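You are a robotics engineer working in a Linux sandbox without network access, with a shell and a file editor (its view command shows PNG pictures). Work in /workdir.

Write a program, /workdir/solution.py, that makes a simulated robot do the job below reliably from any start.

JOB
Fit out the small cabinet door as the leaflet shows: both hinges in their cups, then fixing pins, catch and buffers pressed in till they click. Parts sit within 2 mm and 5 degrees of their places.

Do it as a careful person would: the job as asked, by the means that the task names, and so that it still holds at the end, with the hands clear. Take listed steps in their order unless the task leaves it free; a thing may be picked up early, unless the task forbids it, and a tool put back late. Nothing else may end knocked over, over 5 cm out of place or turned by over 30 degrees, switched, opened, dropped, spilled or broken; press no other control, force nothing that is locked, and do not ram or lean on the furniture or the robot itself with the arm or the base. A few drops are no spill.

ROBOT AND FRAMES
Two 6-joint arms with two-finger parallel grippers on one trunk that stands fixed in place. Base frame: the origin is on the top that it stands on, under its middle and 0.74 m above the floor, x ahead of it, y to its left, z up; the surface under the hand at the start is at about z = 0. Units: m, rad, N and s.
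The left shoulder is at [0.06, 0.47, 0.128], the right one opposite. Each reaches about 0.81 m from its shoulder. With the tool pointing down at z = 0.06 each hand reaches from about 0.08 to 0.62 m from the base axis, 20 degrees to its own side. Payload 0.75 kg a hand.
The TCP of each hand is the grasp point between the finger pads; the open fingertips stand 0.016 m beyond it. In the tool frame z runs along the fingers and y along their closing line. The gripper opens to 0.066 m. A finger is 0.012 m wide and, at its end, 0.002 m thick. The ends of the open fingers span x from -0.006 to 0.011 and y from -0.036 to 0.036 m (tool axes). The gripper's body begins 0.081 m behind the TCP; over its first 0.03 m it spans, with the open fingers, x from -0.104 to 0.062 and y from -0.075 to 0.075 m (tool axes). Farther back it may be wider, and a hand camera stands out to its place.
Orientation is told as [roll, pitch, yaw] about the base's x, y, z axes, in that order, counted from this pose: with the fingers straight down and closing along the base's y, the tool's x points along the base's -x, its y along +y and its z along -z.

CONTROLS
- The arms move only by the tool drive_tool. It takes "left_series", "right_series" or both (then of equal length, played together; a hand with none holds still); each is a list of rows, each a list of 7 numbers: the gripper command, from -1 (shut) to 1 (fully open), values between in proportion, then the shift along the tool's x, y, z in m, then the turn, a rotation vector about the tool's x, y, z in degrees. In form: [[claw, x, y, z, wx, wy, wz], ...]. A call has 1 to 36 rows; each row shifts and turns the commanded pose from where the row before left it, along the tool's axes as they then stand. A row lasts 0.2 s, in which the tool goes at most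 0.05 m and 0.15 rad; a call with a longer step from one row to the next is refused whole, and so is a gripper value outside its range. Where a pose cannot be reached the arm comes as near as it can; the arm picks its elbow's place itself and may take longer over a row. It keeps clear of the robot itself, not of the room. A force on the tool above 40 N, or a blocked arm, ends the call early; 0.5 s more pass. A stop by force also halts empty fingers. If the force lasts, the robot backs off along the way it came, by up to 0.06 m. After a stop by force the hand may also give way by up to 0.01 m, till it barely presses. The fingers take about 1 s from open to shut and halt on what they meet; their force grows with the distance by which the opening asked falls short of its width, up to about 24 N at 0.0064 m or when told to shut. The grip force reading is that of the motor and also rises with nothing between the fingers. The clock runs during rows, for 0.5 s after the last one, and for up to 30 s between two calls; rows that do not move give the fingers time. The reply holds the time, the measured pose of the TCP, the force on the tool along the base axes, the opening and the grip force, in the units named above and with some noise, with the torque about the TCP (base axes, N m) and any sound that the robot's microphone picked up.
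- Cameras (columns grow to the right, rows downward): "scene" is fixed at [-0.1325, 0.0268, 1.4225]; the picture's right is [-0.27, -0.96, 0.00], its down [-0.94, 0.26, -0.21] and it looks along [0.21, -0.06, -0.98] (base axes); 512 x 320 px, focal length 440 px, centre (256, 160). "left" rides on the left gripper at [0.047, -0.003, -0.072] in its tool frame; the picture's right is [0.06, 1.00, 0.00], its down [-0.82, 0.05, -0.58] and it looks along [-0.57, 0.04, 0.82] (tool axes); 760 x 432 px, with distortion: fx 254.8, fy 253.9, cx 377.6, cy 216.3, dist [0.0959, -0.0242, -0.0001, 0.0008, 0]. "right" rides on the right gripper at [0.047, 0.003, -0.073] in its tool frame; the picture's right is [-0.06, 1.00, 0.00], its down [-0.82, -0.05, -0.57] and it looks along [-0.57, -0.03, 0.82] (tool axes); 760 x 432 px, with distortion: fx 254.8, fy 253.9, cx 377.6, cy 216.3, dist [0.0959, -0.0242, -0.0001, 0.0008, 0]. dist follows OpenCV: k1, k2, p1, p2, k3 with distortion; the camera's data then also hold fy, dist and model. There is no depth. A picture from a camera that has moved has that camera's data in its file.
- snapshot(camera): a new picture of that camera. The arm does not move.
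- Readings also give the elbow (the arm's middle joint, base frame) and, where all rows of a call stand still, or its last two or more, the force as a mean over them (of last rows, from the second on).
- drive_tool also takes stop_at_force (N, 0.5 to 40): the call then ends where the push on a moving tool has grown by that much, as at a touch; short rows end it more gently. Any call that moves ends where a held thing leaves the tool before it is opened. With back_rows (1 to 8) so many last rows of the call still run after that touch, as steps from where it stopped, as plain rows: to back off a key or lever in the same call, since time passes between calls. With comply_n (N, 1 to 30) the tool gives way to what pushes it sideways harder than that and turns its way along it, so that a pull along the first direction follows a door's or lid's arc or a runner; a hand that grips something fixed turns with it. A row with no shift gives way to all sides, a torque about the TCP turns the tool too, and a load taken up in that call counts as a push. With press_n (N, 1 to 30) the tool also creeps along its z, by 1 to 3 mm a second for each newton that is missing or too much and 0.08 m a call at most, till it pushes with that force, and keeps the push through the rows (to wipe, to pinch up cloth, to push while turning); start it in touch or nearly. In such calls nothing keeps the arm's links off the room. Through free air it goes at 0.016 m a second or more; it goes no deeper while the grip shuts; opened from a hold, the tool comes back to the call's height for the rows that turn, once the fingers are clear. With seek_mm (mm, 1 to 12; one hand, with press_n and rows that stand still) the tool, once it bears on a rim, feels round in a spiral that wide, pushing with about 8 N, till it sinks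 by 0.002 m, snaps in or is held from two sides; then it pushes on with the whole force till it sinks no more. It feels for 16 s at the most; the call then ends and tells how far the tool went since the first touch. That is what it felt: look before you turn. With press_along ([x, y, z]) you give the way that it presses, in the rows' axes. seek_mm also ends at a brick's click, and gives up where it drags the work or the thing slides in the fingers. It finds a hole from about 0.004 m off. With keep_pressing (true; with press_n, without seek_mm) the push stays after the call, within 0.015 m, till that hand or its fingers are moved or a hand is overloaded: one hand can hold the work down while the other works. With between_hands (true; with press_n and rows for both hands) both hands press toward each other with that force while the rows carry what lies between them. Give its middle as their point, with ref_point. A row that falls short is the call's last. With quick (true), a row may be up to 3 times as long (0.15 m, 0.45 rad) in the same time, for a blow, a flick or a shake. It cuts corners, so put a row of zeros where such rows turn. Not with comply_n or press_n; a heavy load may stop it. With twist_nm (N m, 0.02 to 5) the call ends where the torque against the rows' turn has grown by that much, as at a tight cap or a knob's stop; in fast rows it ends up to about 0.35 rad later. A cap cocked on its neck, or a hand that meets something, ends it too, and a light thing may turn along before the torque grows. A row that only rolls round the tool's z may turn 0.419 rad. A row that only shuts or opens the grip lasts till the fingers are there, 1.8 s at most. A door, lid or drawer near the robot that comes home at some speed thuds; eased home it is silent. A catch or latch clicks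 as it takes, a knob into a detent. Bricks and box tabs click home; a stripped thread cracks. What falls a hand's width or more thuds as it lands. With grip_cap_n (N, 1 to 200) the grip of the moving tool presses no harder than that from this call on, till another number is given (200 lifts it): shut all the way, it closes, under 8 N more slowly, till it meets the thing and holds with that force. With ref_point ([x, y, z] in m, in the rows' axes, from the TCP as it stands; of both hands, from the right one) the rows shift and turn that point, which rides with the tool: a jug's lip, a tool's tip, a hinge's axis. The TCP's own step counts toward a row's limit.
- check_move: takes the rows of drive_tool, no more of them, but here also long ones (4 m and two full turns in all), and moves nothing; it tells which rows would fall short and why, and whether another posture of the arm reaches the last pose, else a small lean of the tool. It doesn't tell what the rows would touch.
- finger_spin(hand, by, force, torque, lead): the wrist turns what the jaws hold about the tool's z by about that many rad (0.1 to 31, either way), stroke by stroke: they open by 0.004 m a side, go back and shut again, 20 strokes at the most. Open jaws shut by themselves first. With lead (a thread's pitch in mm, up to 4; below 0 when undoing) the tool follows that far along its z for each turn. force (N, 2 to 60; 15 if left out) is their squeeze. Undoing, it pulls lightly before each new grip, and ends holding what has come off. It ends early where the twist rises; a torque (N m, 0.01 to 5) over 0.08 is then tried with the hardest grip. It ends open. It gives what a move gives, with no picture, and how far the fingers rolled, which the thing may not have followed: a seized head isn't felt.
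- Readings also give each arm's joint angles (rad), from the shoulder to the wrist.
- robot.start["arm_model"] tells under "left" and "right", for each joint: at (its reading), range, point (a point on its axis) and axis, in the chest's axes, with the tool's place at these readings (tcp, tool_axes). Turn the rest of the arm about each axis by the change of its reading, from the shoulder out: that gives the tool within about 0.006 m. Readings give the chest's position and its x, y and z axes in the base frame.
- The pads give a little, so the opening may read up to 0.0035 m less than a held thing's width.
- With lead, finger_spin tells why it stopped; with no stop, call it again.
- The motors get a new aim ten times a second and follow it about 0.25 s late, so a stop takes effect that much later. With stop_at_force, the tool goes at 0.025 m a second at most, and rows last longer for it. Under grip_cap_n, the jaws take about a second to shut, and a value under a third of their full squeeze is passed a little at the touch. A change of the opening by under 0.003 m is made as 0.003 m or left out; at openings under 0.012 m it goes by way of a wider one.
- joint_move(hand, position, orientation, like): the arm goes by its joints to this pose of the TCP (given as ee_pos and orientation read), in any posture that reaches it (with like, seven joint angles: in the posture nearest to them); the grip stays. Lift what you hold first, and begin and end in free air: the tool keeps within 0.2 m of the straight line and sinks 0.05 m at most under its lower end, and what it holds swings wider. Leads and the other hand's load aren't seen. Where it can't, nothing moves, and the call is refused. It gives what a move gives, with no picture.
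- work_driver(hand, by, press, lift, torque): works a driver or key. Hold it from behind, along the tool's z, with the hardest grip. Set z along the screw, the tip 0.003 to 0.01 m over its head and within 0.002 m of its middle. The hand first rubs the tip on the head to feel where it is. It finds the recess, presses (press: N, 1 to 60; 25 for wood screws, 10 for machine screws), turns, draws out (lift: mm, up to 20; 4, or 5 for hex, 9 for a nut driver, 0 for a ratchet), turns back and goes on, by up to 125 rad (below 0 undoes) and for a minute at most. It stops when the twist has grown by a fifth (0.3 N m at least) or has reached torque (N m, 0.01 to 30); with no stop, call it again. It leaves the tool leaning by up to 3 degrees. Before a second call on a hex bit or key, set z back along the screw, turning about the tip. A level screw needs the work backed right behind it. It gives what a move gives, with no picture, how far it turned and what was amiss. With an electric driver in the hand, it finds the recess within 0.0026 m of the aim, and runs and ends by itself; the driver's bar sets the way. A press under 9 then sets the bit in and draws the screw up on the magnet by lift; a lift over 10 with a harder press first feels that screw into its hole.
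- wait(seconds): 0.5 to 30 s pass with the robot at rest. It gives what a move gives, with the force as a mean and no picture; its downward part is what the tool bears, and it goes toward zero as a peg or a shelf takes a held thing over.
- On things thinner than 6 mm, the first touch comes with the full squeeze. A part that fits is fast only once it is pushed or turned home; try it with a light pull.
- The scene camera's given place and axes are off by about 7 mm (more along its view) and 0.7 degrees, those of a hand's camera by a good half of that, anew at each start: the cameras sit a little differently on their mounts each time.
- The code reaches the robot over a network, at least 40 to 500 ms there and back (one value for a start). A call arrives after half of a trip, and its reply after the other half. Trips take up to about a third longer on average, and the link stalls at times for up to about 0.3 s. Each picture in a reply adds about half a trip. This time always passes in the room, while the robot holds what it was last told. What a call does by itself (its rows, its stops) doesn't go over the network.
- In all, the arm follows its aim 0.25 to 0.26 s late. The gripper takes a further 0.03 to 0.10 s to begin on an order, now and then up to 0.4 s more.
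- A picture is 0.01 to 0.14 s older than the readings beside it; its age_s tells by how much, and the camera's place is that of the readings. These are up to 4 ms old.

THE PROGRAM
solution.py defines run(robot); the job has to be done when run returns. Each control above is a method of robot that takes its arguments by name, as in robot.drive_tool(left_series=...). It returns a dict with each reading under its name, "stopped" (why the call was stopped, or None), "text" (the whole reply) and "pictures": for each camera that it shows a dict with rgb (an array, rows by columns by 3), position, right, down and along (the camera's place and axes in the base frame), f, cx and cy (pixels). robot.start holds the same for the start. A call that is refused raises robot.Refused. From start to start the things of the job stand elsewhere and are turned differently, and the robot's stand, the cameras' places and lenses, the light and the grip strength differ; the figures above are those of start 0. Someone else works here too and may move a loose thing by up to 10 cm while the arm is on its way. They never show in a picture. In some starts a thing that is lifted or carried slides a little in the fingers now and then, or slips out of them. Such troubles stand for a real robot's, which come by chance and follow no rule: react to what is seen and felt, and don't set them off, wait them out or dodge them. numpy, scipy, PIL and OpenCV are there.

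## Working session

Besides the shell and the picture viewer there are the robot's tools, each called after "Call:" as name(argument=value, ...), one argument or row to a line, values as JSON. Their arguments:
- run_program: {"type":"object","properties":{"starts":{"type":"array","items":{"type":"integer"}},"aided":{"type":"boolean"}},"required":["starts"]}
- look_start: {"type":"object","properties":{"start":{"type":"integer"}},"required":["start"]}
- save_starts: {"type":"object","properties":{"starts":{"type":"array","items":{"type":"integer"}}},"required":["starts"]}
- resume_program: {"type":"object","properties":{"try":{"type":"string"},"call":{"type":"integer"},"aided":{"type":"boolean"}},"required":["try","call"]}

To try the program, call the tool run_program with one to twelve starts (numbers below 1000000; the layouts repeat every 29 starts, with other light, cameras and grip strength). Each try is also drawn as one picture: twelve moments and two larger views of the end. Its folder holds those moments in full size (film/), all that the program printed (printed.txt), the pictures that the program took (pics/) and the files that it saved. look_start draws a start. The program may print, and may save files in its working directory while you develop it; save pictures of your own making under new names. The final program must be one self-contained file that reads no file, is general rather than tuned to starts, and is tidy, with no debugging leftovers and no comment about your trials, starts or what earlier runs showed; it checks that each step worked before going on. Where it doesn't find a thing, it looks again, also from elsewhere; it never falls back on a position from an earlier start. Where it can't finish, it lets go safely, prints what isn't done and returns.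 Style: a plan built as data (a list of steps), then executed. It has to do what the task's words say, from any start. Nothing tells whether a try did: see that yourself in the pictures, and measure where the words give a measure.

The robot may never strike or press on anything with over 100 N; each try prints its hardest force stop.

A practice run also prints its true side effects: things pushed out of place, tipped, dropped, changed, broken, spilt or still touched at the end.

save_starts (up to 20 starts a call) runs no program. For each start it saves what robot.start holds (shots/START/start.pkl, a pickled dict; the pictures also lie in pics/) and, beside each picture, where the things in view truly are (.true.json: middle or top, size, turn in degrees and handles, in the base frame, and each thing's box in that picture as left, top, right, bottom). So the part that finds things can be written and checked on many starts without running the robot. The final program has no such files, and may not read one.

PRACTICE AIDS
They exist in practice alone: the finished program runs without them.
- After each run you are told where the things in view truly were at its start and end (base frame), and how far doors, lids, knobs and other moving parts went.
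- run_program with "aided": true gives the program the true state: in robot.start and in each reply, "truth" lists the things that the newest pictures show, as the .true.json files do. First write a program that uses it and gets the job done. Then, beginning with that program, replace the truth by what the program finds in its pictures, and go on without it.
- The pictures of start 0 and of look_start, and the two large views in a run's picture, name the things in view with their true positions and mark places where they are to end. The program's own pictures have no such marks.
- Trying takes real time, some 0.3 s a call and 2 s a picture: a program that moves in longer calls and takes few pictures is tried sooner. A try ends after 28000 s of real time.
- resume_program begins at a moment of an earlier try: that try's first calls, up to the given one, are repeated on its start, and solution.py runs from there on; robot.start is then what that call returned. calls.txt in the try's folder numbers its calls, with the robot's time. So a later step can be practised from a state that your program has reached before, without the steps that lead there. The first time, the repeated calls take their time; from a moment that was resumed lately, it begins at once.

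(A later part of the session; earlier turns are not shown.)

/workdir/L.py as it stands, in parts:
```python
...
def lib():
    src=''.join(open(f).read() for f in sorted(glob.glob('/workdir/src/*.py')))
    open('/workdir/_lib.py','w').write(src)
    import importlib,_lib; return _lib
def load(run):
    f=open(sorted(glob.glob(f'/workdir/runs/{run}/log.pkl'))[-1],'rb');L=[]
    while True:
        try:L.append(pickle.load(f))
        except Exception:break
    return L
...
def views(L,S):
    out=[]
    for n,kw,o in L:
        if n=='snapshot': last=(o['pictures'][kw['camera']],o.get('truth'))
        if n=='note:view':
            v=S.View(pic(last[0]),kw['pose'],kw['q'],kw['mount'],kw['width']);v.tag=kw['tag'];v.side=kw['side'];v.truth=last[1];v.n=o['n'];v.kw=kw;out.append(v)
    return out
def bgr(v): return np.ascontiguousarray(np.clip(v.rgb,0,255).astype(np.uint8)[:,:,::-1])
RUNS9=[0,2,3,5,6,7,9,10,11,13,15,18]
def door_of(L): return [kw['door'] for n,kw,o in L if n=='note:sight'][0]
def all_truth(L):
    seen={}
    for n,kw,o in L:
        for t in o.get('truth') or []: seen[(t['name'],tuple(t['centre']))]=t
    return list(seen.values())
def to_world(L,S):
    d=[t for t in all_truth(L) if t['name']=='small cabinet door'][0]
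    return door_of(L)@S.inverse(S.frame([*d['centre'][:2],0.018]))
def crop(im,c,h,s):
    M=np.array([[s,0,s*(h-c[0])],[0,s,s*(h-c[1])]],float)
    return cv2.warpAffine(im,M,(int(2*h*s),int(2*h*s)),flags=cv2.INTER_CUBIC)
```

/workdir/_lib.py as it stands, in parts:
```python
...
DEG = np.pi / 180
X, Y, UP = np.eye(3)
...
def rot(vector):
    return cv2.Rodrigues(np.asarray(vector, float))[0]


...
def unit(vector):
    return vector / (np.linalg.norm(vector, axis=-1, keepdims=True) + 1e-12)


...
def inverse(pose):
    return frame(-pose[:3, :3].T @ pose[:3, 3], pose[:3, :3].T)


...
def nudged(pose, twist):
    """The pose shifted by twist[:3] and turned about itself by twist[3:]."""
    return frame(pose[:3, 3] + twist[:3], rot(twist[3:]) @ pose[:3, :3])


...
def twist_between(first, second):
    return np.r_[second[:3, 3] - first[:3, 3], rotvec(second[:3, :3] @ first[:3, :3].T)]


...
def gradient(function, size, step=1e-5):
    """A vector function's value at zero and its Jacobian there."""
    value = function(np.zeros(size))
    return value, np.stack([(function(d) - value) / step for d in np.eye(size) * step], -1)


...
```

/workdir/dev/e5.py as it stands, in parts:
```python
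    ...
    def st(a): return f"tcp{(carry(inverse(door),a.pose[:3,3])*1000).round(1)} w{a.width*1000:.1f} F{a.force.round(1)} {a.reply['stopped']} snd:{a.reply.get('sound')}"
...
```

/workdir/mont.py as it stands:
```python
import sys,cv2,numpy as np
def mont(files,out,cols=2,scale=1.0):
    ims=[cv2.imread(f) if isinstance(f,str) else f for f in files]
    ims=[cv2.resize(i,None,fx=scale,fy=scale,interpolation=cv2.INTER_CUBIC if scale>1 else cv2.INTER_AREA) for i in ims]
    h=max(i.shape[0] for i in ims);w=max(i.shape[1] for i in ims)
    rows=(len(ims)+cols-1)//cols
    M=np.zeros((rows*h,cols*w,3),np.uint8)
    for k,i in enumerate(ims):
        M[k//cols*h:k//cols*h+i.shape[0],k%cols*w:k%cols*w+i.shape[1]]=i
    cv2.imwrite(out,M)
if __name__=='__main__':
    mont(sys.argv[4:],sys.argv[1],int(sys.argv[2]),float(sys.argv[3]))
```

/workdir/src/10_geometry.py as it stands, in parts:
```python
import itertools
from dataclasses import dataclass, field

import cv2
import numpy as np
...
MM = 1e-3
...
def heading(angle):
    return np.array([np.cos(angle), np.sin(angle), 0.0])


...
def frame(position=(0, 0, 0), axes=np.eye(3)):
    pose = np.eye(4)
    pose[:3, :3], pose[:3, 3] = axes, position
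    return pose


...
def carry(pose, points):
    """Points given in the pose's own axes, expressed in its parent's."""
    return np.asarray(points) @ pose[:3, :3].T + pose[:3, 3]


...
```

View /workdir/v/a.png

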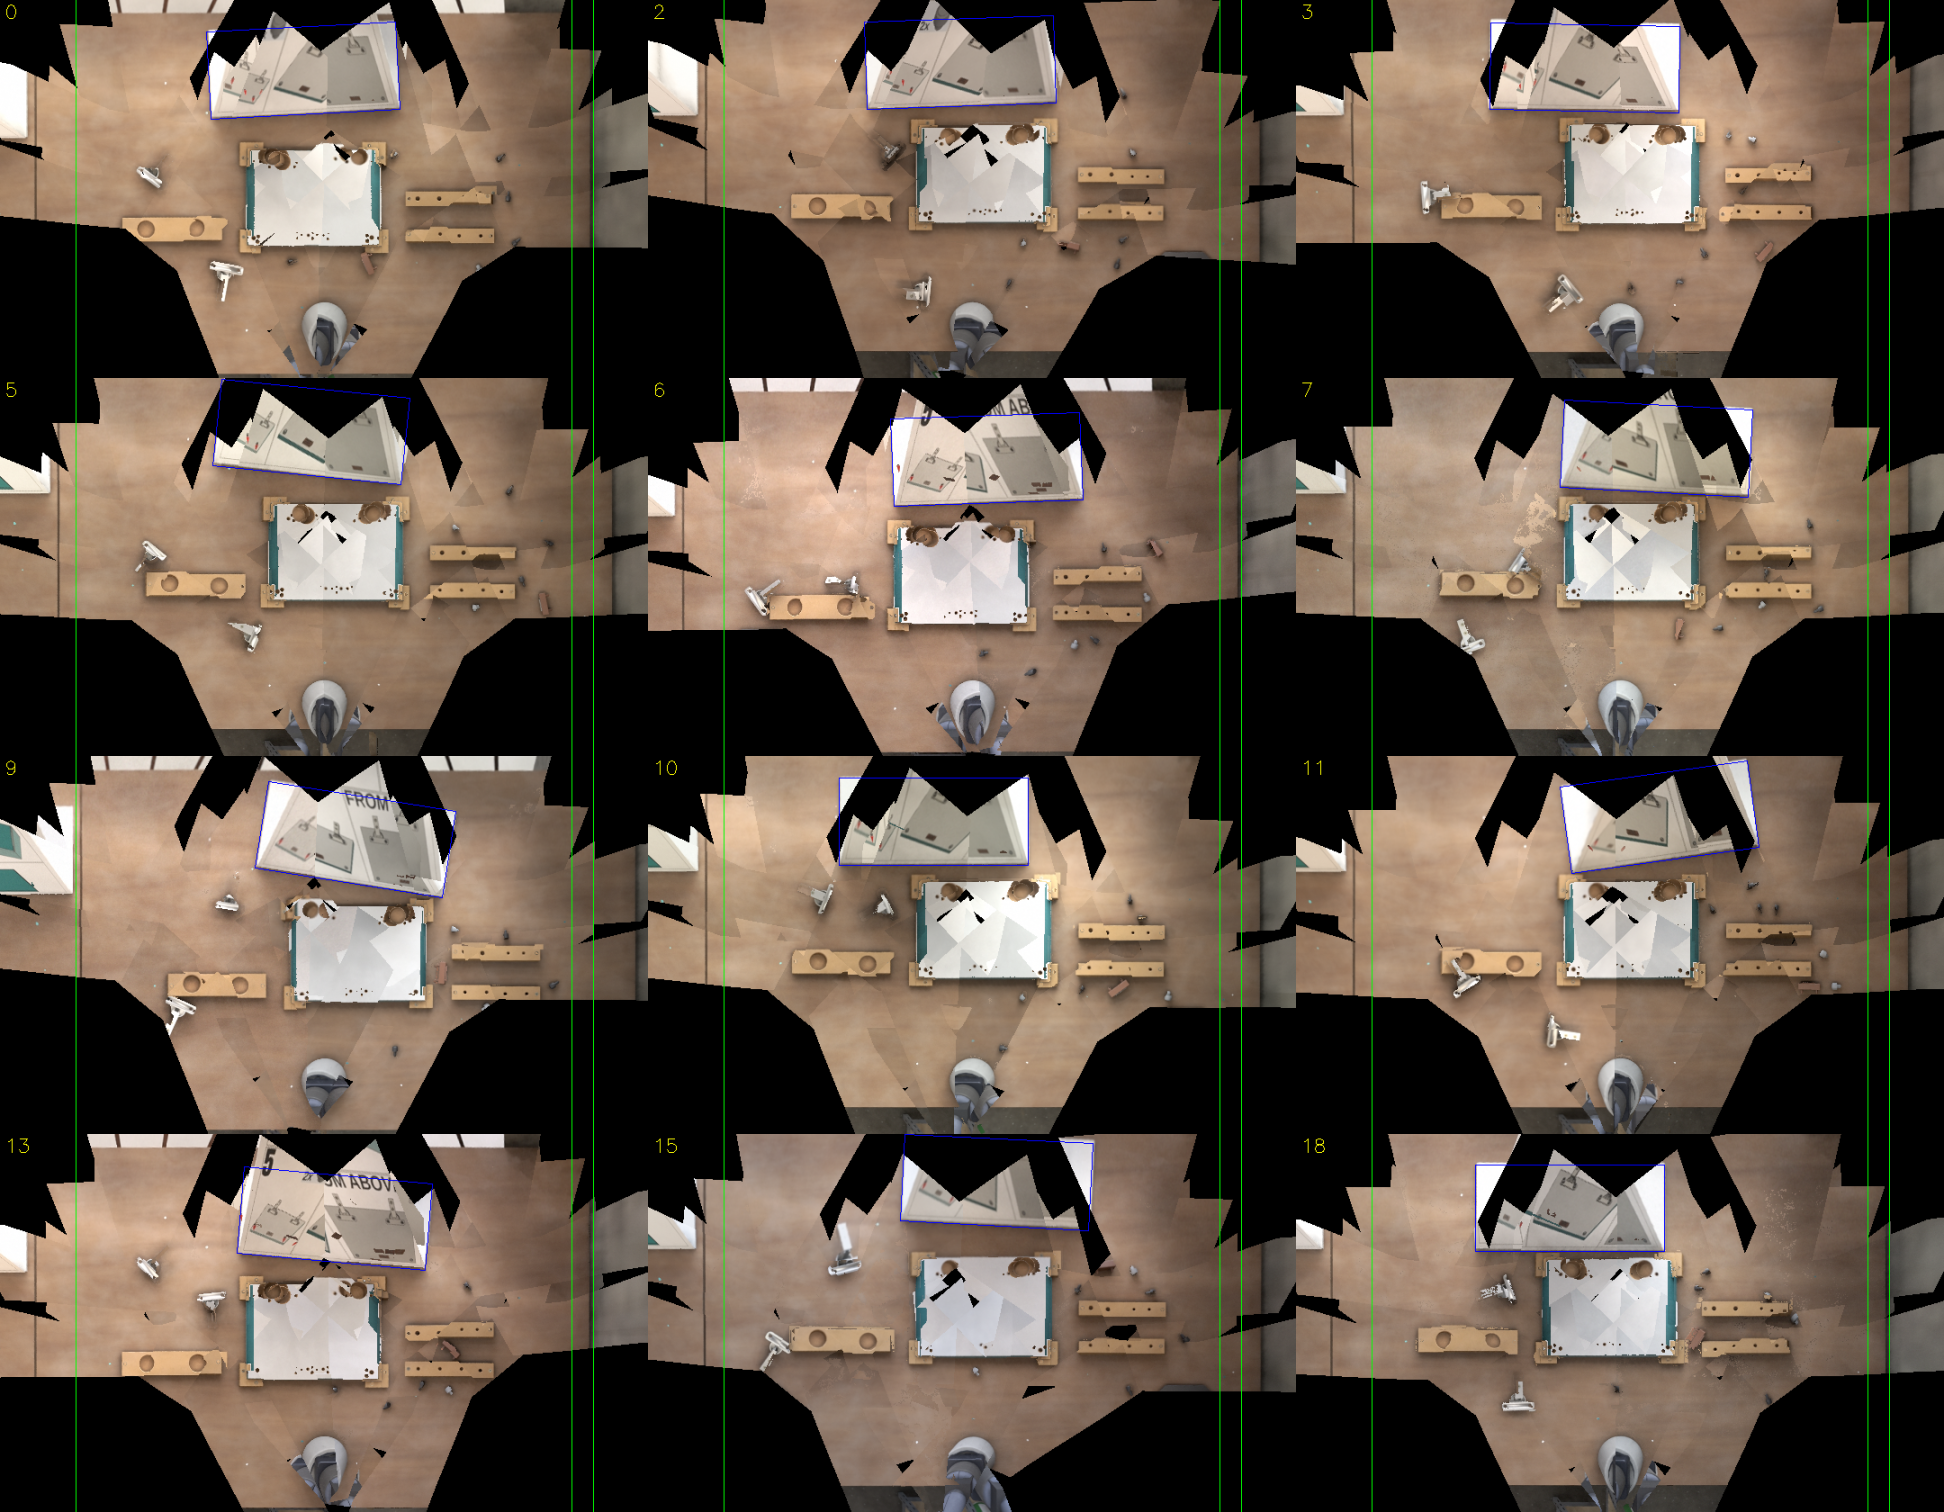

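```bash
cd /workdir && python3 - <<'E'
s=open('src/10_geometry.py').read()
s=s.replace("from dataclasses import dataclass, field\n","from dataclasses import dataclass, field\nfrom functools import cached_property\n")
s+='''

def ramp(values, zero, one):
    return np.clip((values - zero) / (one - zero), 0, 1)


def block(xs, ys, zs):
    """The corners of a box given in millimetres."""
    return np.array(list(itertools.product(xs, ys, zs))) * MM


def turned(profile, x=0.0, y=0.0, count=20):
    """Points on an upright round body with a profile of (radius, height), all in millimetres."""
    return np.array([[x, y, height] + radius * heading(2 * np.pi * k / count)
                     for radius, height in profile for k in range(count)]) * MM
'''
open('src/10_geometry.py','w').write(s)
E
cat > src/30_view.py <<'E'


# ---------------------------------------------------------------- pictures

OPENING = 0.066
# A finger's sections from its tip backward, in the tool's axes and mm: z, least x, most x, thickness.
FINGER = np.array([(16, -2.5, 8.5, 1.5), (-36, -21, 26, 22), (-46, -24, 35, 24), (-62, -27, 36, 25), (-81, -27, 26, 25)])


def finger_points(width, side, depths, across=2):
    """Points on one finger's sections at the given tool z (mm)."""
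    low, high, thick = (np.interp(depths, FINGER[::-1, 0], FINGER[::-1, k]) for k in (1, 2, 3))
    return np.array([(x, side * (width / MM / 2 + y), z) for z, x0, x1, y1 in zip(depths, low, high, thick)
                     for x in np.linspace(x0, x1, across) for y in (0, y1)]) * MM


def camera_pose(picture):
    left, _, right = np.linalg.svd(np.array([picture["right"], picture["down"], picture["along"]]).T)
    return frame(picture["position"], left @ right)


class View:
    """A hand camera's picture with the pose that it was taken from."""

    def __init__(self, picture, pose, q, mount, width, white=(1, 1, 1)):
        self.rgb = (picture["rgb"] / white).astype(np.float32)
        self.focal = np.array([picture["f"], picture.get("fy", picture["f"])])
        self.centre = np.array([picture["cx"], picture["cy"]])
        self.distortion = np.array(picture.get("dist", np.zeros(5)), float)
        self.pose, self.q, self.mount, self.width = pose, q, mount, width

    def project(self, points, pose=None):
        """Pixels of points; those that the lens cannot see land far outside the picture."""
        pose = self.pose if pose is None else pose
        local = (points - pose[:3, 3]) @ pose[:3, :3]
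        depth = np.maximum(local[..., 2], 0.005)
        x, y = local[..., 0] / depth, local[..., 1] / depth
        spread = np.minimum(x * x + y * y, 3.0)
        k1, k2, p1, p2, k3 = self.distortion
        gain = 1 + spread * (k1 + spread * (k2 + spread * k3))
        bent = np.stack([x * gain + 2 * p1 * x * y + p2 * (spread + 2 * x * x),
                         y * gain + 2 * p2 * x * y + p1 * (spread + 2 * y * y)], -1)
        return bent * self.focal + self.centre

    def on_level(self, pixel, height):
        """Where the ray through a pixel meets a horizontal plane."""
        matrix = np.array([[self.focal[0], 0, self.centre[0]], [0, self.focal[1], self.centre[1]], [0, 0, 1]])
        flat = cv2.undistortPoints(np.array([[pixel]], float), matrix, self.distortion)[0, 0]
        ray = self.pose[:3, :3] @ np.r_[flat, 1]
        return self.pose[:3, 3] + ray * (height - self.pose[2, 3]) / min(ray[2], -1e-3)

    def filled(self, outlines, grow=0):
        """A mask of the picture with these outlines filled in and grown by some pixels."""
        mask = np.zeros(self.rgb.shape[:2], np.uint8)
        for outline in outlines:
            cv2.fillPoly(mask, [np.int32(np.clip(outline, -4000, 4000) * 16)], 1, shift=4)
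        return cv2.dilate(mask, np.ones((2 * grow + 1,) * 2)).astype(np.float32)

    @cached_property
    def free(self):
        """1 where the hand's own fingers do not hide the scene."""
        sections = [self.project(finger_points(self.width, side, depths), self.mount)
                    for side in (1, -1) for depths in ((16, -10), (-10, -36), (-36, -46, -62, -81))]
        return 1 - self.filled([cv2.convexHull(np.float32(section)) for section in sections], 3)

    @cached_property
    def light(self):
        return cv2.GaussianBlur(self.rgb.mean(axis=2), (0, 0), 0.6)

    @cached_property
    def tints(self):
        red, green, blue = cv2.split(np.log(cv2.GaussianBlur(self.rgb, (0, 0), 1.0) + 6))
        return red - blue, red + blue - 2 * green

    @property
    def warmth(self):
        """High on all wood, near zero on grey things."""
        return self.tints[0]

    @property
    def redness(self):
        """Near zero on the table, above it on the catch, below it on the yellow racks."""
        return self.tints[1]


def sample(image, pixels, outside=np.nan):
    """Interpolated image values at an array of pixels."""
    flat = np.reshape(pixels, (-1, 2)).astype(np.float32)
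    padded = np.resize(flat, (len(flat) // 1000 + 1, 1000, 2))
    values = cv2.remap(image, padded[..., 0], padded[..., 1], cv2.INTER_LINEAR, borderValue=(outside,) * 4)
    return values.reshape(-1, *image.shape[2:])[:len(flat)].reshape(np.shape(pixels)[:-1] + image.shape[2:])


def saturation(rgb):
    return np.ptp(rgb, axis=-1) / (rgb.max(axis=-1) + 8)
E
cat >> L.py <<'E'
def whiten(L,V,S):
    door=door_of(L); g=np.array([[x,y,0] for x in np.linspace(-.07,.05,7) for y in np.linspace(-.1,.1,9)])
    for side in ('left','right'):
        w=[]
        for v in V:
            if v.side==side and v.tag=='cal':
                p=v.project(S.carry(door,g)); c=S.sample(v.rgb,p); w+=list(c[(p[:,1]<165)&(c.min(1)>100)&(c.max(1)<250)])
        w=np.array(w); w=np.median(w/w.mean(1,keepdims=True),0)
        for v in V:
            if v.side==side: v.rgb=(v.rgb/w).astype(np.float32)
    return V
E
cat > an10.py <<'E'
from L import *
S=lib()
ims=[]
for r in (0,11,15):
    L=load(f'009_start{r}'); V=[v for v in views(L,S) if v.tag=='fingers' and v.side=='right']
    for v in V:
        im=(255*(bgr(v)/255.)**0.5).astype(np.uint8); e=cv2.Canny((v.free*255).astype(np.uint8),10,20)>0; im[e]=(0,0,255); ims.append(im[130:])
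mont(ims,'v/a.png',3,0.85)
E
python3 an10.py
```

```text
(no output)
```

View /workdir/v/a.png

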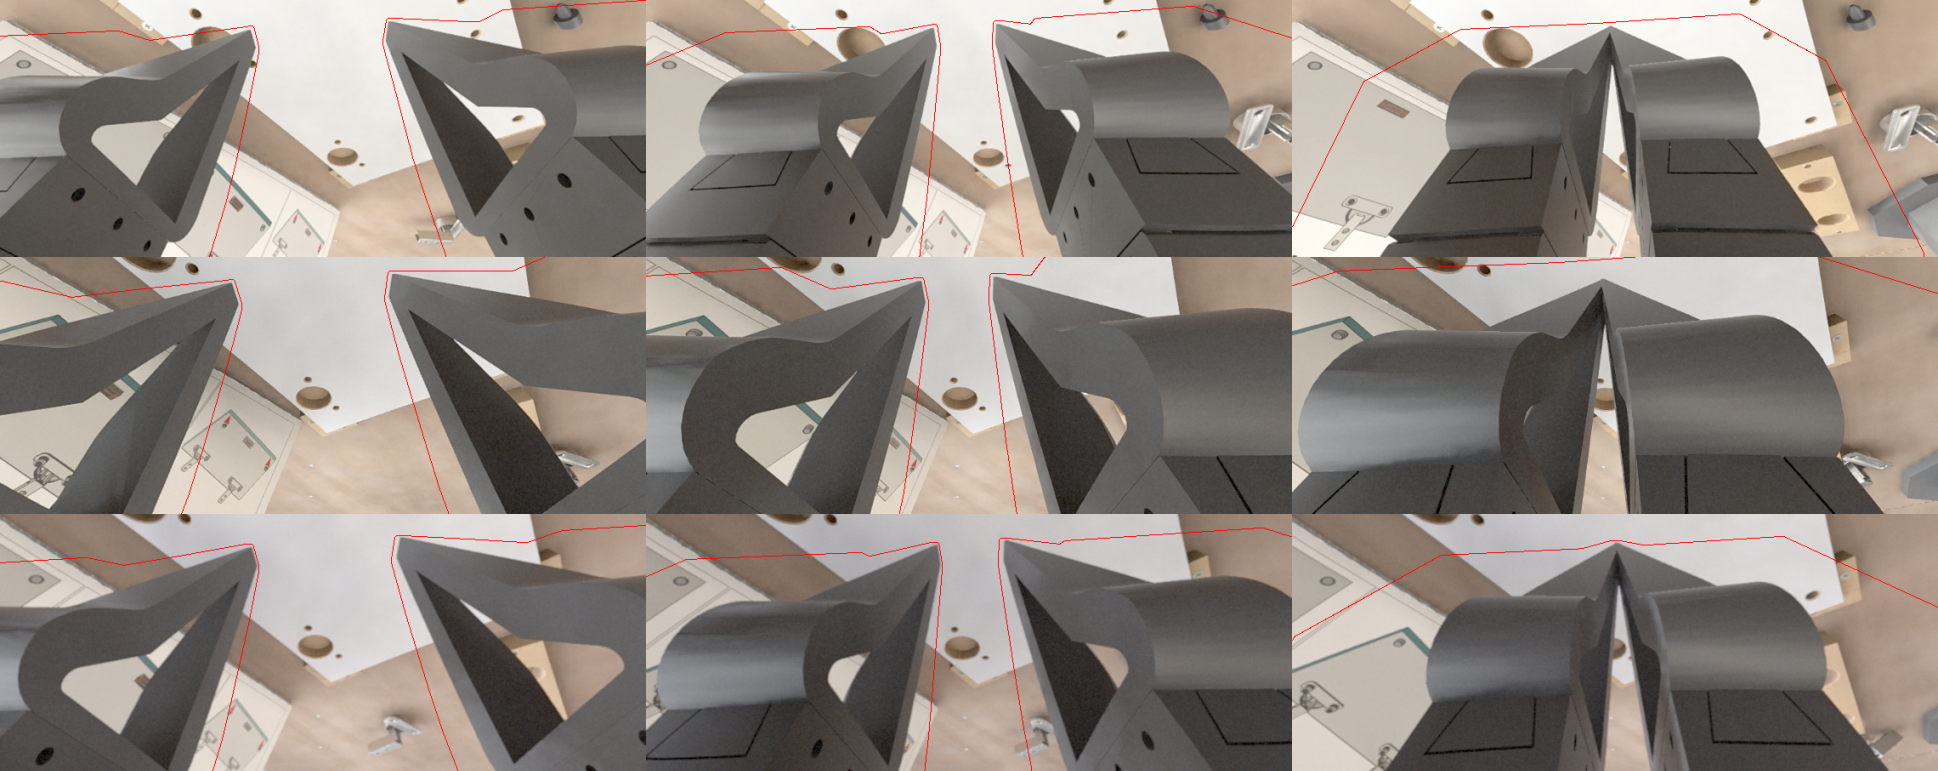

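```bash
cd /workdir && cat > an10.py <<'E'
from L import *
from scipy.optimize import minimize
S=lib()
VV=[]
for r in (0,11,15,3,7,9):
    L=load(f'009_start{r}'); V=[v for v in whiten(L,views(L,S),S) if v.tag=='fingers']
    for v in V:
        if v.width<0.05:
            f=cv2.GaussianBlur(v.light,(0,0),1); v.m=(((f<75)&(v.warmth<0.3))|(f<45)).astype(np.float32); VV.append(v)
    del L
def mask(v,p):
    F=np.array([(16,-2.5,8.5,0,1.5),(p[0],-2.5-p[1]*(16-p[0]),p[2],p[3],p[4]),(p[5],-2.5-p[1]*(16-p[5]),p[6],p[3],p[7]),(p[8],-2.5-p[1]*(16-p[8]),p[9],p[3],p[7]),(-81,-2.5-p[1]*(16-p[8]),p[10],p[3],p[7])])
    out=[]
    for side in (1,-1):
        for rows in (F[:2],F[1:3],F[2:4],F[3:]):
            P=np.array([(x,side*(v.width*500+y),z) for z,a,b,c,d in rows for x in (a,b) for y in (c,d)])*1e-3
            out.append(cv2.convexHull(np.float32(v.project(P,v.mount))))
    return v.filled(out)
def cost(p):
    c=0
    for v in VV:
        m=mask(v,p)[150:400,120:640]; t=v.m[150:400,120:640]; c+=np.sum(t*(1-m))*3+np.sum(m*(1-t))*0.5
    return c/len(VV)
p=np.array([-40,0.33,20,2,22,-50,28,25,-62,30,24.]); st=np.array([4,.03,2,1,2,3,2,2,3,2,2.])
c=cost(p)
for it in range(8):
    for k in range(len(p)):
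        for s in (1,-1):
            while True:
                q=p.copy(); q[k]+=s*st[k]; d=cost(q)
                if d<c: p,c=q,d
                else: break
    st*=0.7
print(p,c)
ims=[]
for v in VV[:12]:
    im=(255*(bgr(v)/255.)**0.5).astype(np.uint8); im[cv2.Canny((mask(v,p)*255).astype(np.uint8),10,20)>0]=(0,0,255); ims.append(im[150:])
mont(ims[2:11],'v/a.png',3,0.7)
E
python3 an10.py
```

```text
[-35.13   0.23  20.51   3.28  19.55 -46.89  28.    23.16 -53.78  30.    18.15] 8473.0205
```

View /workdir/v/a.png

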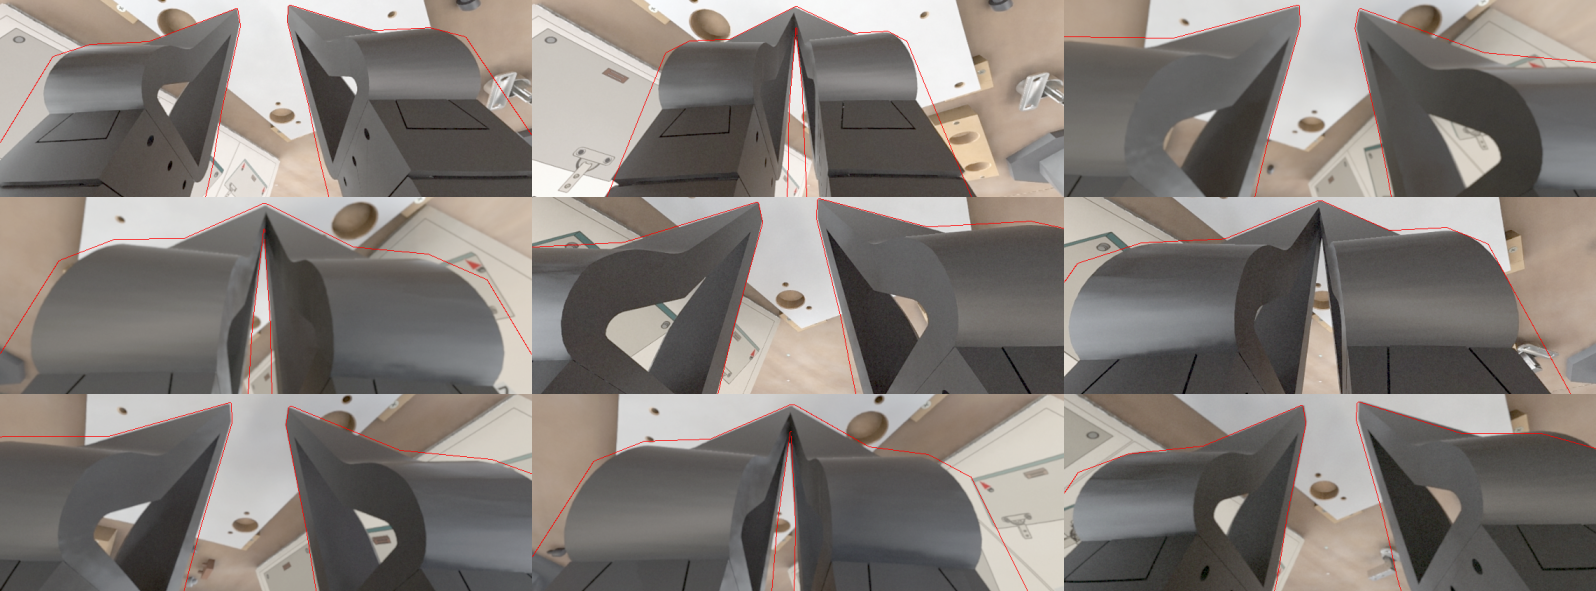

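```bash
cd /workdir && python3 - <<'E'
s=open('src/30_view.py').read()
a=s.index("# A finger's sections"); b=s.index("def camera_pose")
s=s[:a]+'''# A finger's sections from its base to its tip in the tool's axes, mm: z, x from and to, inner and outer face.
FINGER = np.array([(-81, -24, 22, 3, 24), (-55, -24, 31, 3, 24), (-47, -22, 29, 3, 23),
                   (-35, -18, 21, 3, 20), (16, -2.5, 8.5, 0, 1.5)])


def finger_points(width, side, depths, across=2):
    """Points on both faces of a finger at the given tool z (mm)."""
    sections = [[np.interp(z, FINGER[:, 0], column) for column in FINGER.T] for z in depths]
    return np.array([(x, side * (width / MM / 2 + y), z) for z, first, last, *faces in sections
                     for x in np.linspace(first, last, across) for y in faces]) * MM


'''+s[b:]
s=s.replace("((16, -10), (-10, -36), (-36, -46, -62, -81))","((16, -35), (-35, -47, -55, -81))")
open('src/30_view.py','w').write(s)
E
cat > src/50_parts.py <<'E'


# ---------------------------------------------------------------- the parts
# A part's axes: z runs up out of its hole, and the origin is in the face that it is seated on.

@dataclass(eq=False)
class Kind:
    name: str
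    solids: list            # convex pieces, as points
    rests: list             # the ways that it lies on a level face, as turns; the usual one first
    faces: list = None      # the pieces that show in a picture, where others mirror the table
    marks: list = ()        # round marks and holes on those faces
    red: bool = False
    tone: tuple = (0, 9)    # how light it looks against the door's white

    def __post_init__(self):
        self.faces = self.faces or self.solids
        self.points = np.concatenate(self.solids)
        self.middle = (self.points.min(axis=0) + self.points.max(axis=0)) / 2
        self.radius = np.linalg.norm(self.points - self.middle, axis=1).max()

    def lying(self, place, yaw, rest=0):
        """The pose with its middle over a place on a level face."""
        axes = rot(UP * yaw) @ self.rests[rest]
        lift = -np.min(self.points @ axes[2])
        return frame(place + UP * lift - (axes @ self.middle) * [1, 1, 0], axes)


ON_SIDE = rot(-Y * np.pi / 2)
FLANGE = np.concatenate([turned([(4.5, 2.0)], x, y, 12) for x in (-15.5, -7.0) for y in (-29.5, 29.5)])
HINGE = Kind("hinge", [turned([(17.5, -11.5), (17.5, 0)]), block((-20, -2.5), (-34, 34), (0, 2)),
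                       block((4, 55), (-8, 8), (5, 19))], [np.eye(3), rot(Y * 24 * DEG)],
             faces=[block((4, 55), (-8, 8), [19]), FLANGE],
             marks=[turned([(3.3, 2)], -11, y) for y in (26, -26)] + [turned([(3.3, 19)], x) for x in (28, 45)])
PIN = Kind("pin", [turned([(6, 0), (6, 8.5), (5, 10)]), turned([(2.75, 0), (2.75, -9.5), (1, -13)])],
           [ON_SIDE], tone=(0, 0.42))
BUFFER = Kind("buffer", [turned([(7.5, 0), (7.5, 9), (5.5, 11)]), turned([(4, 0), (4, -7.5), (3, -9)])],
              [ON_SIDE], tone=(0.36, 9))
CATCH = Kind("catch", [block((-8, 8), (-23, 23), (0, 12))]
             + [turned([(2.4, 0), (2.4, -7), (1, -10)], 0, y) for y in (16, -16)], [ON_SIDE], red=True)
KINDS = [HINGE, CATCH, BUFFER, PIN]


@dataclass(eq=False)
class Part:
    kind: Kind
    pose: np.ndarray
    match: float = 0.0      # the share of its outline that the pictures bore out

    @property
    def place(self):
        return carry(self.pose, self.kind.middle)


def hull(pixels):
    """Indices of the points on their convex outline, in the order that keeps it on the right."""
    return cv2.convexHull(np.float32(pixels), returnPoints=False)[:, 0]


def outline(view, kind, pose):
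    """Points of a part that lie on an edge in the picture, and the edge's outward direction there."""
    rings = [piece[hull(view.project(carry(pose, piece)))] for piece in [*kind.faces, *kind.marks]]
    corners = [view.project(carry(pose, ring)) for ring in rings]
    sides = [np.roll(ring, -1, axis=0) - ring for ring in corners]
    normals = [unit(side[:, ::-1] * [1, -1]) for side in sides]
    points, across = [], []
    for index, ring in enumerate(rings):
        lengths = np.r_[0, np.cumsum(np.linalg.norm(sides[index], axis=1))]
        count = int(np.clip(lengths[-1] / 2.5, 8, 90))
        at = np.interp((np.arange(count) + 0.5) / count * lengths[-1], lengths, np.arange(len(lengths)))
        first, share = np.minimum(at.astype(int), len(ring) - 1), at[:, None] % 1
        spots = ring[first] * (1 - share) + np.roll(ring, -1, axis=0)[first] * share
        beyond = view.project(carry(pose, spots)) + normals[index][first]
        shown = np.ones(count, bool)
        for other in range(len(kind.faces) if index < len(kind.faces) else 0):
            depth = np.einsum("nmi,mi->nm", beyond[:, None] - corners[other], normals[other]).max(axis=1)
            shown &= (depth > 0.5) | (other == index)
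        points.append(spots[shown])
        across.append(normals[index][first][shown])
    return np.concatenate(points), np.concatenate(across)


def part_edges(view, kind, pixels, across, reach):
    """Near each pixel of an outline: the offset of the clearest edge, its strength, and if it is in view."""
    offsets = np.arange(-reach - 1.5, reach + 1.6, 0.5)
    spots = pixels[:, None] + offsets[:, None] * across[:, None]
    light, tint = sample(view.light, spots, 0), sample(-2.5 * view.redness if kind.red else view.warmth, spots, 0)
    step = (light[:, 4:] - light[:, :-4]) / (light.mean(axis=1, keepdims=True) + 15)
    step = (step if kind is PIN else np.abs(step)) + 1.2 * (tint[:, 4:] - tint[:, :-4])
    rows = np.arange(len(pixels))
    peak = 1 + np.argmax(step[:, 1:-1] * (1 - 0.4 * (offsets[3:-3] / reach) ** 2), axis=1)
    before, top, after = (step[rows, peak + k] for k in (-1, 0, 1))
    offset = offsets[2:-2][peak] + np.clip(0.25 * (before - after) / np.minimum(before - 2 * top + after, -1e-6), -0.5, 0.5)
    return offset, top, sample(view.free, pixels, 0) > 0.99


def fit_part(views, kind, pose, spread, reach=4.0):
    """Bring a pose onto the edges in some views; spread is how far it may be off, as a 6 x 6 root."""
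    guess, bloom = pose, 0.0
    prior = np.diag(np.r_[np.zeros(6), 0.4 ** -2])
    prior[:6, :6] = np.linalg.inv(spread @ spread.T)
    for reach in np.round(np.geomspace(reach, 2, 2 + int(reach / 2)) * 2) / 2:
        seen = []
        for view in views:
            points, across = outline(view, kind, pose)
            pixels = view.project(carry(pose, points))
            offset, strength, shown = part_edges(view, kind, pixels, across, reach)
            seen.append((view, points[shown], (pixels + offset[:, None] * across)[shown], across[shown],
                         ramp(strength[shown], 0.03, 0.12), shown.mean()))

        def misses(change):
            moved = nudged(pose, change[:6])
            return np.concatenate([np.sum((view.project(carry(moved, points)) - edges) * across, axis=1)
                                   for view, points, edges, across, *_ in seen]) + bloom + change[6]

        clear = np.concatenate([entry[4] for entry in seen])
        if len(clear) < 8:
            return Part(kind, guess)
        for tolerance in reach / np.array([2, 3, 4]):
            miss, slope = gradient(misses, 7)
            trust = 0.5 * clear / (1 + (miss / tolerance) ** 2) / tolerance ** 2
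            step = -np.linalg.solve(slope.T @ (slope * trust[:, None]) + prior,
                                    slope.T @ (trust * miss) + prior @ np.r_[twist_between(guess, pose), bloom])
            pose, bloom = nudged(pose, step[:6]), bloom + step[6]
    in_view = max(entry[5] for entry in seen)
    return Part(kind, pose, np.mean(clear * (np.abs(miss) < 1.0)) * min(1, in_view / 0.6))
E
cat > an10.py <<'E'
from L import *
import pickle
S=lib()
# compact data set: views with truth in world frame
for r in RUNS9:
    L=load(f'009_start{r}'); V=whiten(L,views(L,S),S); W=to_world(L,S)
    out=[]
    for v in V:
        if v.tag in('survey','close'):
            out.append(dict(png=cv2.imencode('.png',np.clip(v.rgb*0.9,0,255).round().astype(np.uint8))[1],f=v.focal,c=v.centre,d=v.distortion,pose=S.inverse(W)@v.pose,mount=v.mount,width=v.width,tag=v.tag,side=v.side,truth=v.truth))
    pickle.dump((out,S.inverse(W)@door_of(L),all_truth(L)),open(f'v/d{r}.pkl','wb'))
E
python3 an10.py; cat >> L.py <<'E'
def data(r,S):
    out,door,T=pickle.load(open(f'/workdir/v/d{r}.pkl','rb')); V=[]
    for o in out:
        v=S.View(dict(rgb=cv2.imdecode(o['png'],1)/0.9,f=o['f'][0],fy=o['f'][1],cx=o['c'][0],cy=o['c'][1],dist=o['d']),o['pose'],None,o['mount'],o['width']); v.tag,v.side,v.truth=o['tag'],o['side'],o['truth']; V.append(v)
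    return V,door,T
def kind_of(t,S): return {'pin-on hinge':S.HINGE,'fixing pin':S.PIN,'door buffer':S.BUFFER,'press-in catch':S.CATCH}.get(t['name'])
def draw(v,part,S,h=None,size=220,txt='',gamma=0.7):
    c=v.project(part.place); h=h or 1.25*part.kind.radius*255/max(0.03,(part.place-v.pose[:3,3])@v.pose[:3,2])+6; s=size/2/h
    im=crop((255*(bgr(v)/255.)**gamma).astype(np.uint8),c,h,s)
    for p in (v.project(S.carry(part.pose,S.outline(v,part.kind,part.pose)[0]))-c+h)*s: cv2.circle(im,(int(p[0]),int(p[1])),1,(0,255,0),-1)
    cv2.putText(im,txt,(2,12),0,0.42,(255,255,0)); return im
E
cat > an11.py <<'E'
from L import *
import pickle,time
S=lib()
FLAT=np.diag([.01,.01,.0005,.02,.02,.5]); ims={}; keep=[]
for r in RUNS9:
    V,door,T=data(r,S)
    for k,v in enumerate(V):
        if v.tag!='close': continue
        for t in v.truth:
            K=kind_of(t,S); c=np.array(t['centre'])
            if K is None: continue
            p=v.project(c)
            if not(200<p[0]<560 and 20<p[1]<170 and np.linalg.norm(c-v.pose[:3,3])<0.2): continue
            if t['foot_top_z'][1]>{'hinge':.032,'pin':.013,'buffer':.016,'catch':.017}[K.name]: continue
            best=max((S.fit_part([v],K,K.lying(c*[1,1,0],(t['yaw']+d)*S.DEG),FLAT,8) for d in (0,90,180,270)),key=lambda p:p.match)
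            ims.setdefault(K.name,[]).append(draw(v,best,S,size=220 if K is not S.HINGE else 440,txt=f"{r} {best.match:.2f} {((best.place-c)*1000).round(1)}"))
            if best.match>0.5: keep.append((r,k,K.name,best.pose))
pickle.dump(keep,open('v/keep.pkl','wb')); print(len(keep))
mont(ims['pin'][:8]+ims['buffer'][:8]+ims['catch'][:8],'v/a.png',8); mont(ims['hinge'][:8],'v/b.png',4)
mont(['v/a.png','v/b.png'],'v/a.png',1)
E
time python3 an11.py
```

```text
105
real	0m12.867s
user	0m12.907s
sys	0m0.135s
```

View /workdir/v/a.png

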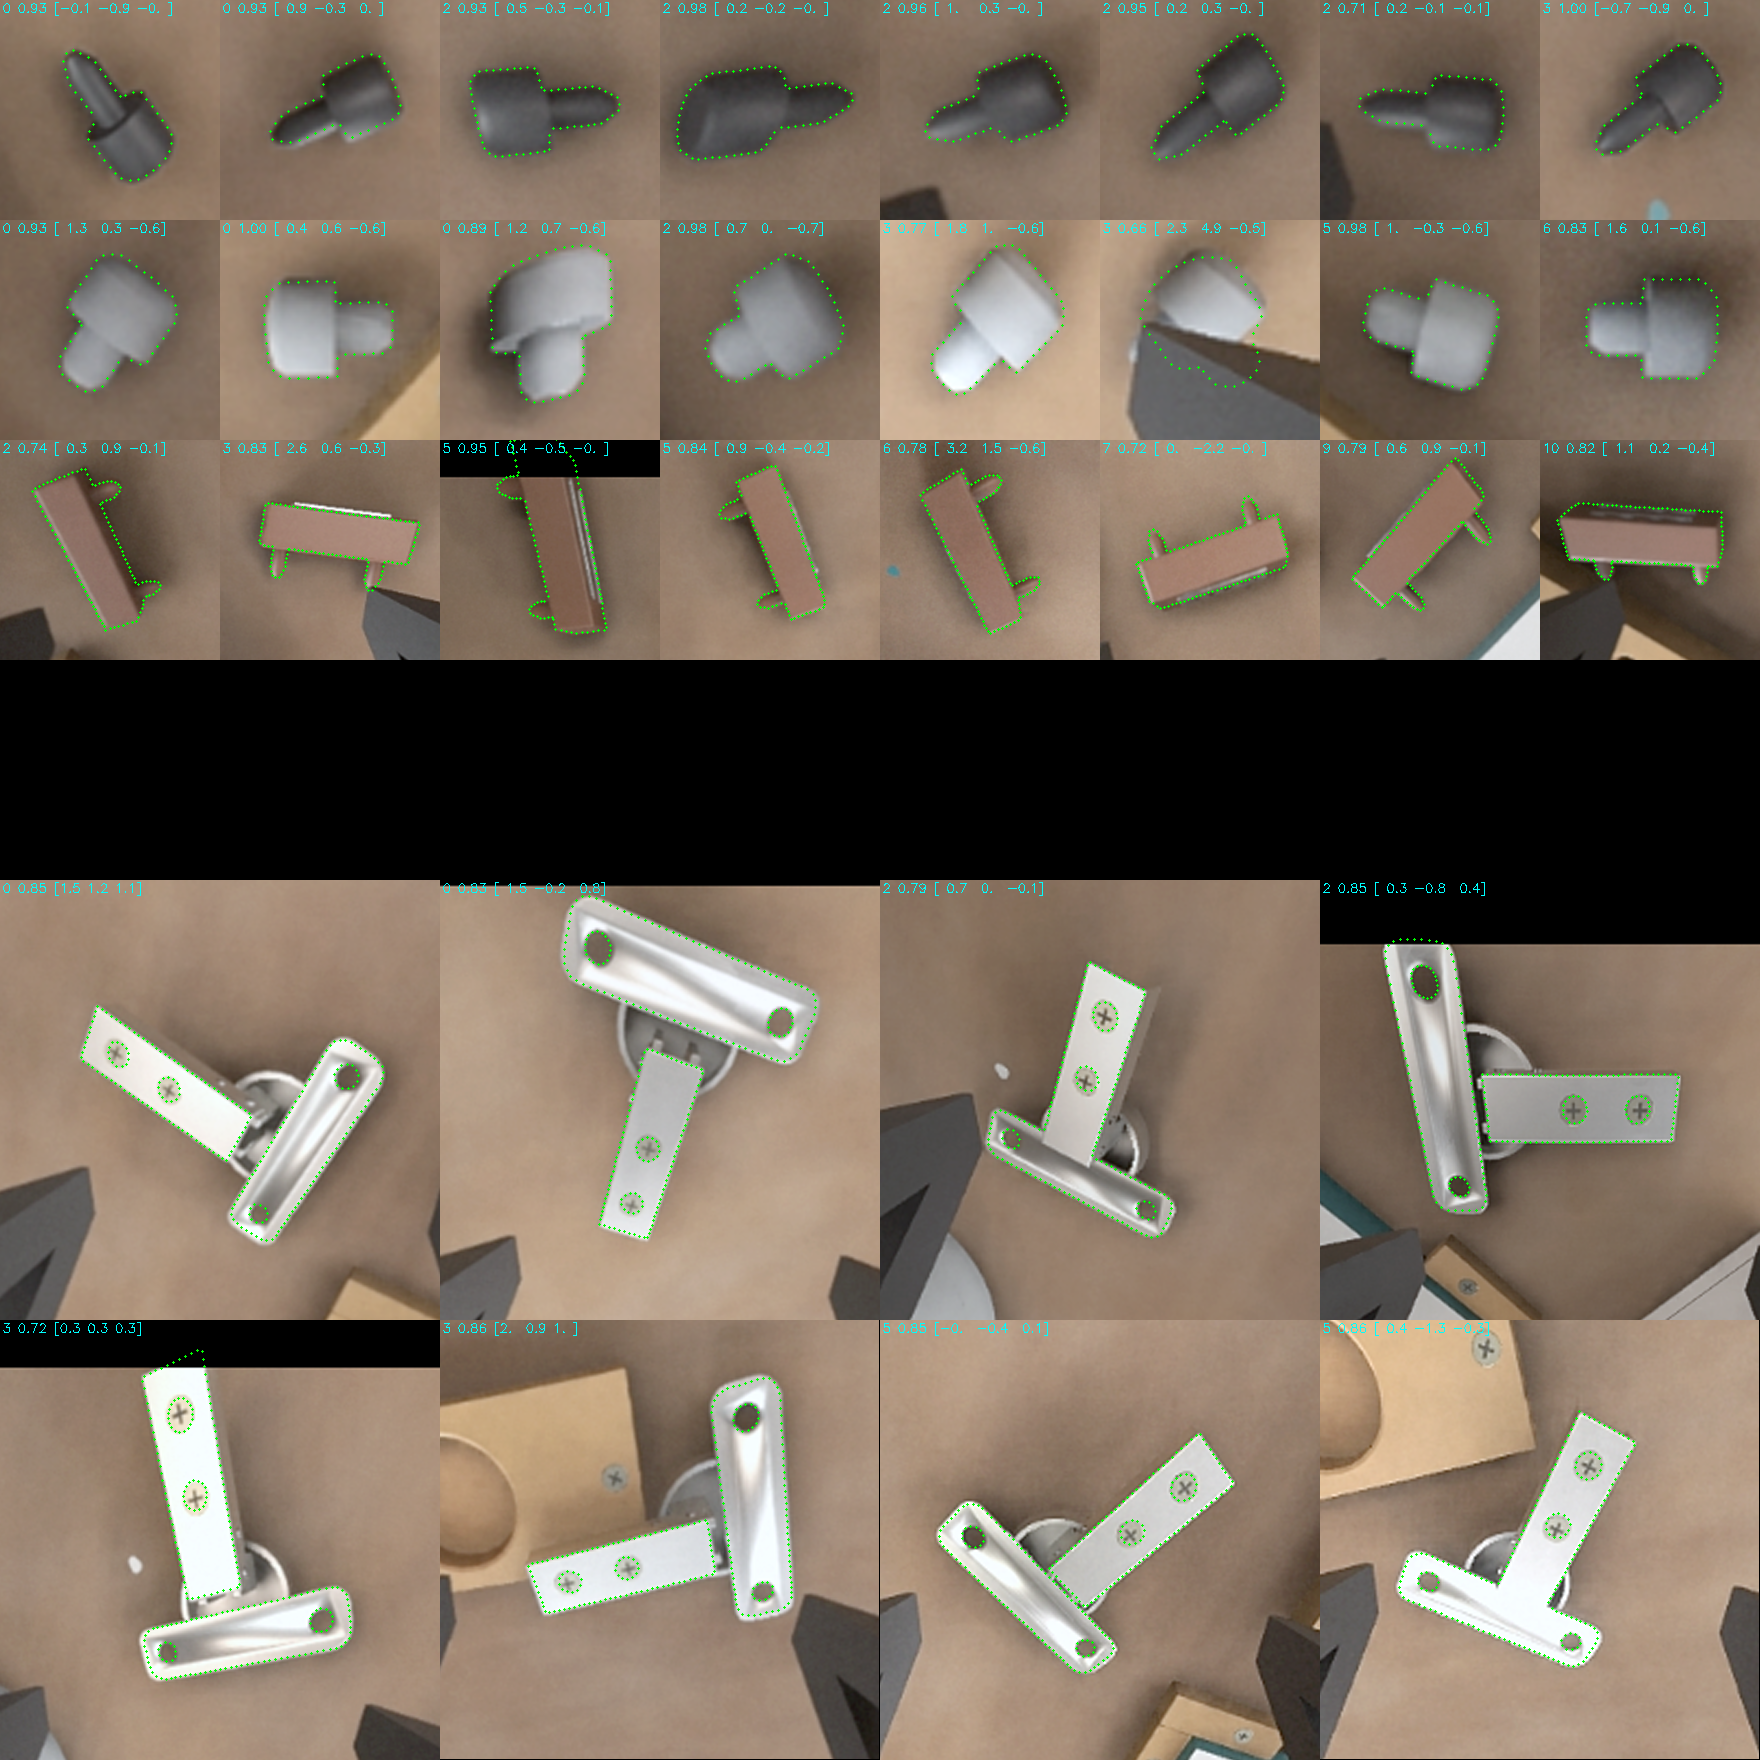

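```bash
cd /workdir && cat > an12.py <<'E'
from L import *
import pickle,sys
S=lib(); keep=pickle.load(open('v/keep.pkl','rb')); tu,bl=S.turned,S.block
def hinge(p):
    fl=np.concatenate([tu([(p[0],z) for z in (0,p[1])],x,y,12) for x in (p[2]+p[0],p[3]-p[0]) for y in (-p[4]+p[0],p[4]-p[0])])
    return S.Kind('hinge',S.HINGE.solids,S.HINGE.rests,faces=[bl((p[5],p[6]),(-p[7],p[7]),[p[8]]),fl],marks=[tu([(p[9],p[1])],-11,y) for y in (26,-26)]+[tu([(p[10],p[8])],x) for x in p[11:13]])
def rnd(name):
    def f(p):
        K=S.Kind(name,[tu([(p[0],0),(p[0],p[1]),(p[2],p[3])]),tu([(p[4],0),(p[4],p[5]),(p[6],p[7])])],[S.ON_SIDE])
        if name=='pin': S.PIN=K
        return K
    return f
def catch(p): return S.Kind('catch',[bl((-8,8),(-p[0],p[0]),(0,p[1]))]+[tu([(p[2],0),(p[2],p[3]),(p[4],p[5])],0,y) for y in (16,-16)],[S.ON_SIDE],red=True)
J={'hinge':(hinge,[4.5,2,-20,-2.5,34,4,55,8,19,3.3,3.3,28,45]),'pin':(rnd('pin'),[6,8.5,5,10,2.75,-9.5,1,-13]),'buffer':(rnd('buffer'),[7.5,9,5.5,11,4,-7.5,3,-9]),'catch':(catch,[23,12,2.4,-7,1,-10])}
for name in sys.argv[1:]:
    make,p=J[name]; p=np.array(p,float); items=[]
    for r in RUNS9:
        ks=[k for k in keep if k[0]==r and k[2]==name][:2]
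        V=data(r,S)[0]
        for _,k,_,pose in ks: V[k].light,V[k].tints,V[k].free; V[k].rgb=None; items.append([V[k],pose])
    FL=np.diag([.003,.003,.0003,.005,.005,.1])
    def cost(p):
        K=make(p); c=[]
        for v,pose in items:
            q=S.fit_part([v],K,pose,FL,2); pts,ac=S.outline(v,K,q.pose); o,s,sh=S.part_edges(v,K,v.project(S.carry(q.pose,pts)),ac,2.5)
            ok=sh&(s>0.08); c.append(np.mean(np.minimum(abs(o[ok]),1.2)**2))
        return np.mean(c)
    c=cost(p); print(name,c)
    for st in (0.5,0.3,0.15):
        for k in range(len(p)):
            for s in (1,-1):
                for _ in range(4):
                    q=p.copy(); q[k]+=s*st; d=cost(q)
                    if d<c-1e-4: p,c=q,d
                    else: break
    print(name,p,c,flush=True)
E
(python3 an12.py hinge catch & python3 an12.py pin buffer; wait)
```

```text
pin 0.2930998779395099
pin [  6.     8.85   5.5   10.     3.05  -9.55   1.1  -12.55] 0.24407201321709304
buffer 0.46049871501309064
buffer [ 7.5   8.65  3.8  10.5   4.   -6.95  2.5  -9.  ] 0.23855037381981345Traceback (most recent call last):
  File "/workdir/an12.py", line 3, in <module>
    S=lib(); keep=pickle.load(open('v/keep.pkl','rb')); tu,bl=S.turned,S.block
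                                                              ^^^^^^^^
AttributeError: module '_lib' has no attribute 'turned'
```

```bash
cd /workdir && python3 - <<'E'
s=open('L.py').read()
s=s.replace("""    open('/workdir/_lib.py','w').write(src)
    import importlib,_lib; return _lib""","""    import sys,linecache
    m=types.ModuleType('_lib'); sys.modules['_lib']=m; linecache.cache['_lib.py']=(len(src),None,src.splitlines(True),'_lib.py')
    exec(compile(src,'_lib.py','exec'),m.__dict__); return m""")
open('L.py','w').write(s)
E
rm -f _lib.py; (python3 an12.py hinge & python3 an12.py catch; wait)
```

```text
catch 0.5445695604949663
catch [ 22.7   12.65   2.7   -6.7    0.5  -10.  ] 0.4896084973584239
hinge 0.5199954619261314
hinge [  4.3    2.15 -20.15  -2.15  34.8    3.55  55.5    8.15  18.8    3.65   3.95  27.5   45.35] 0.2692747089854299
```

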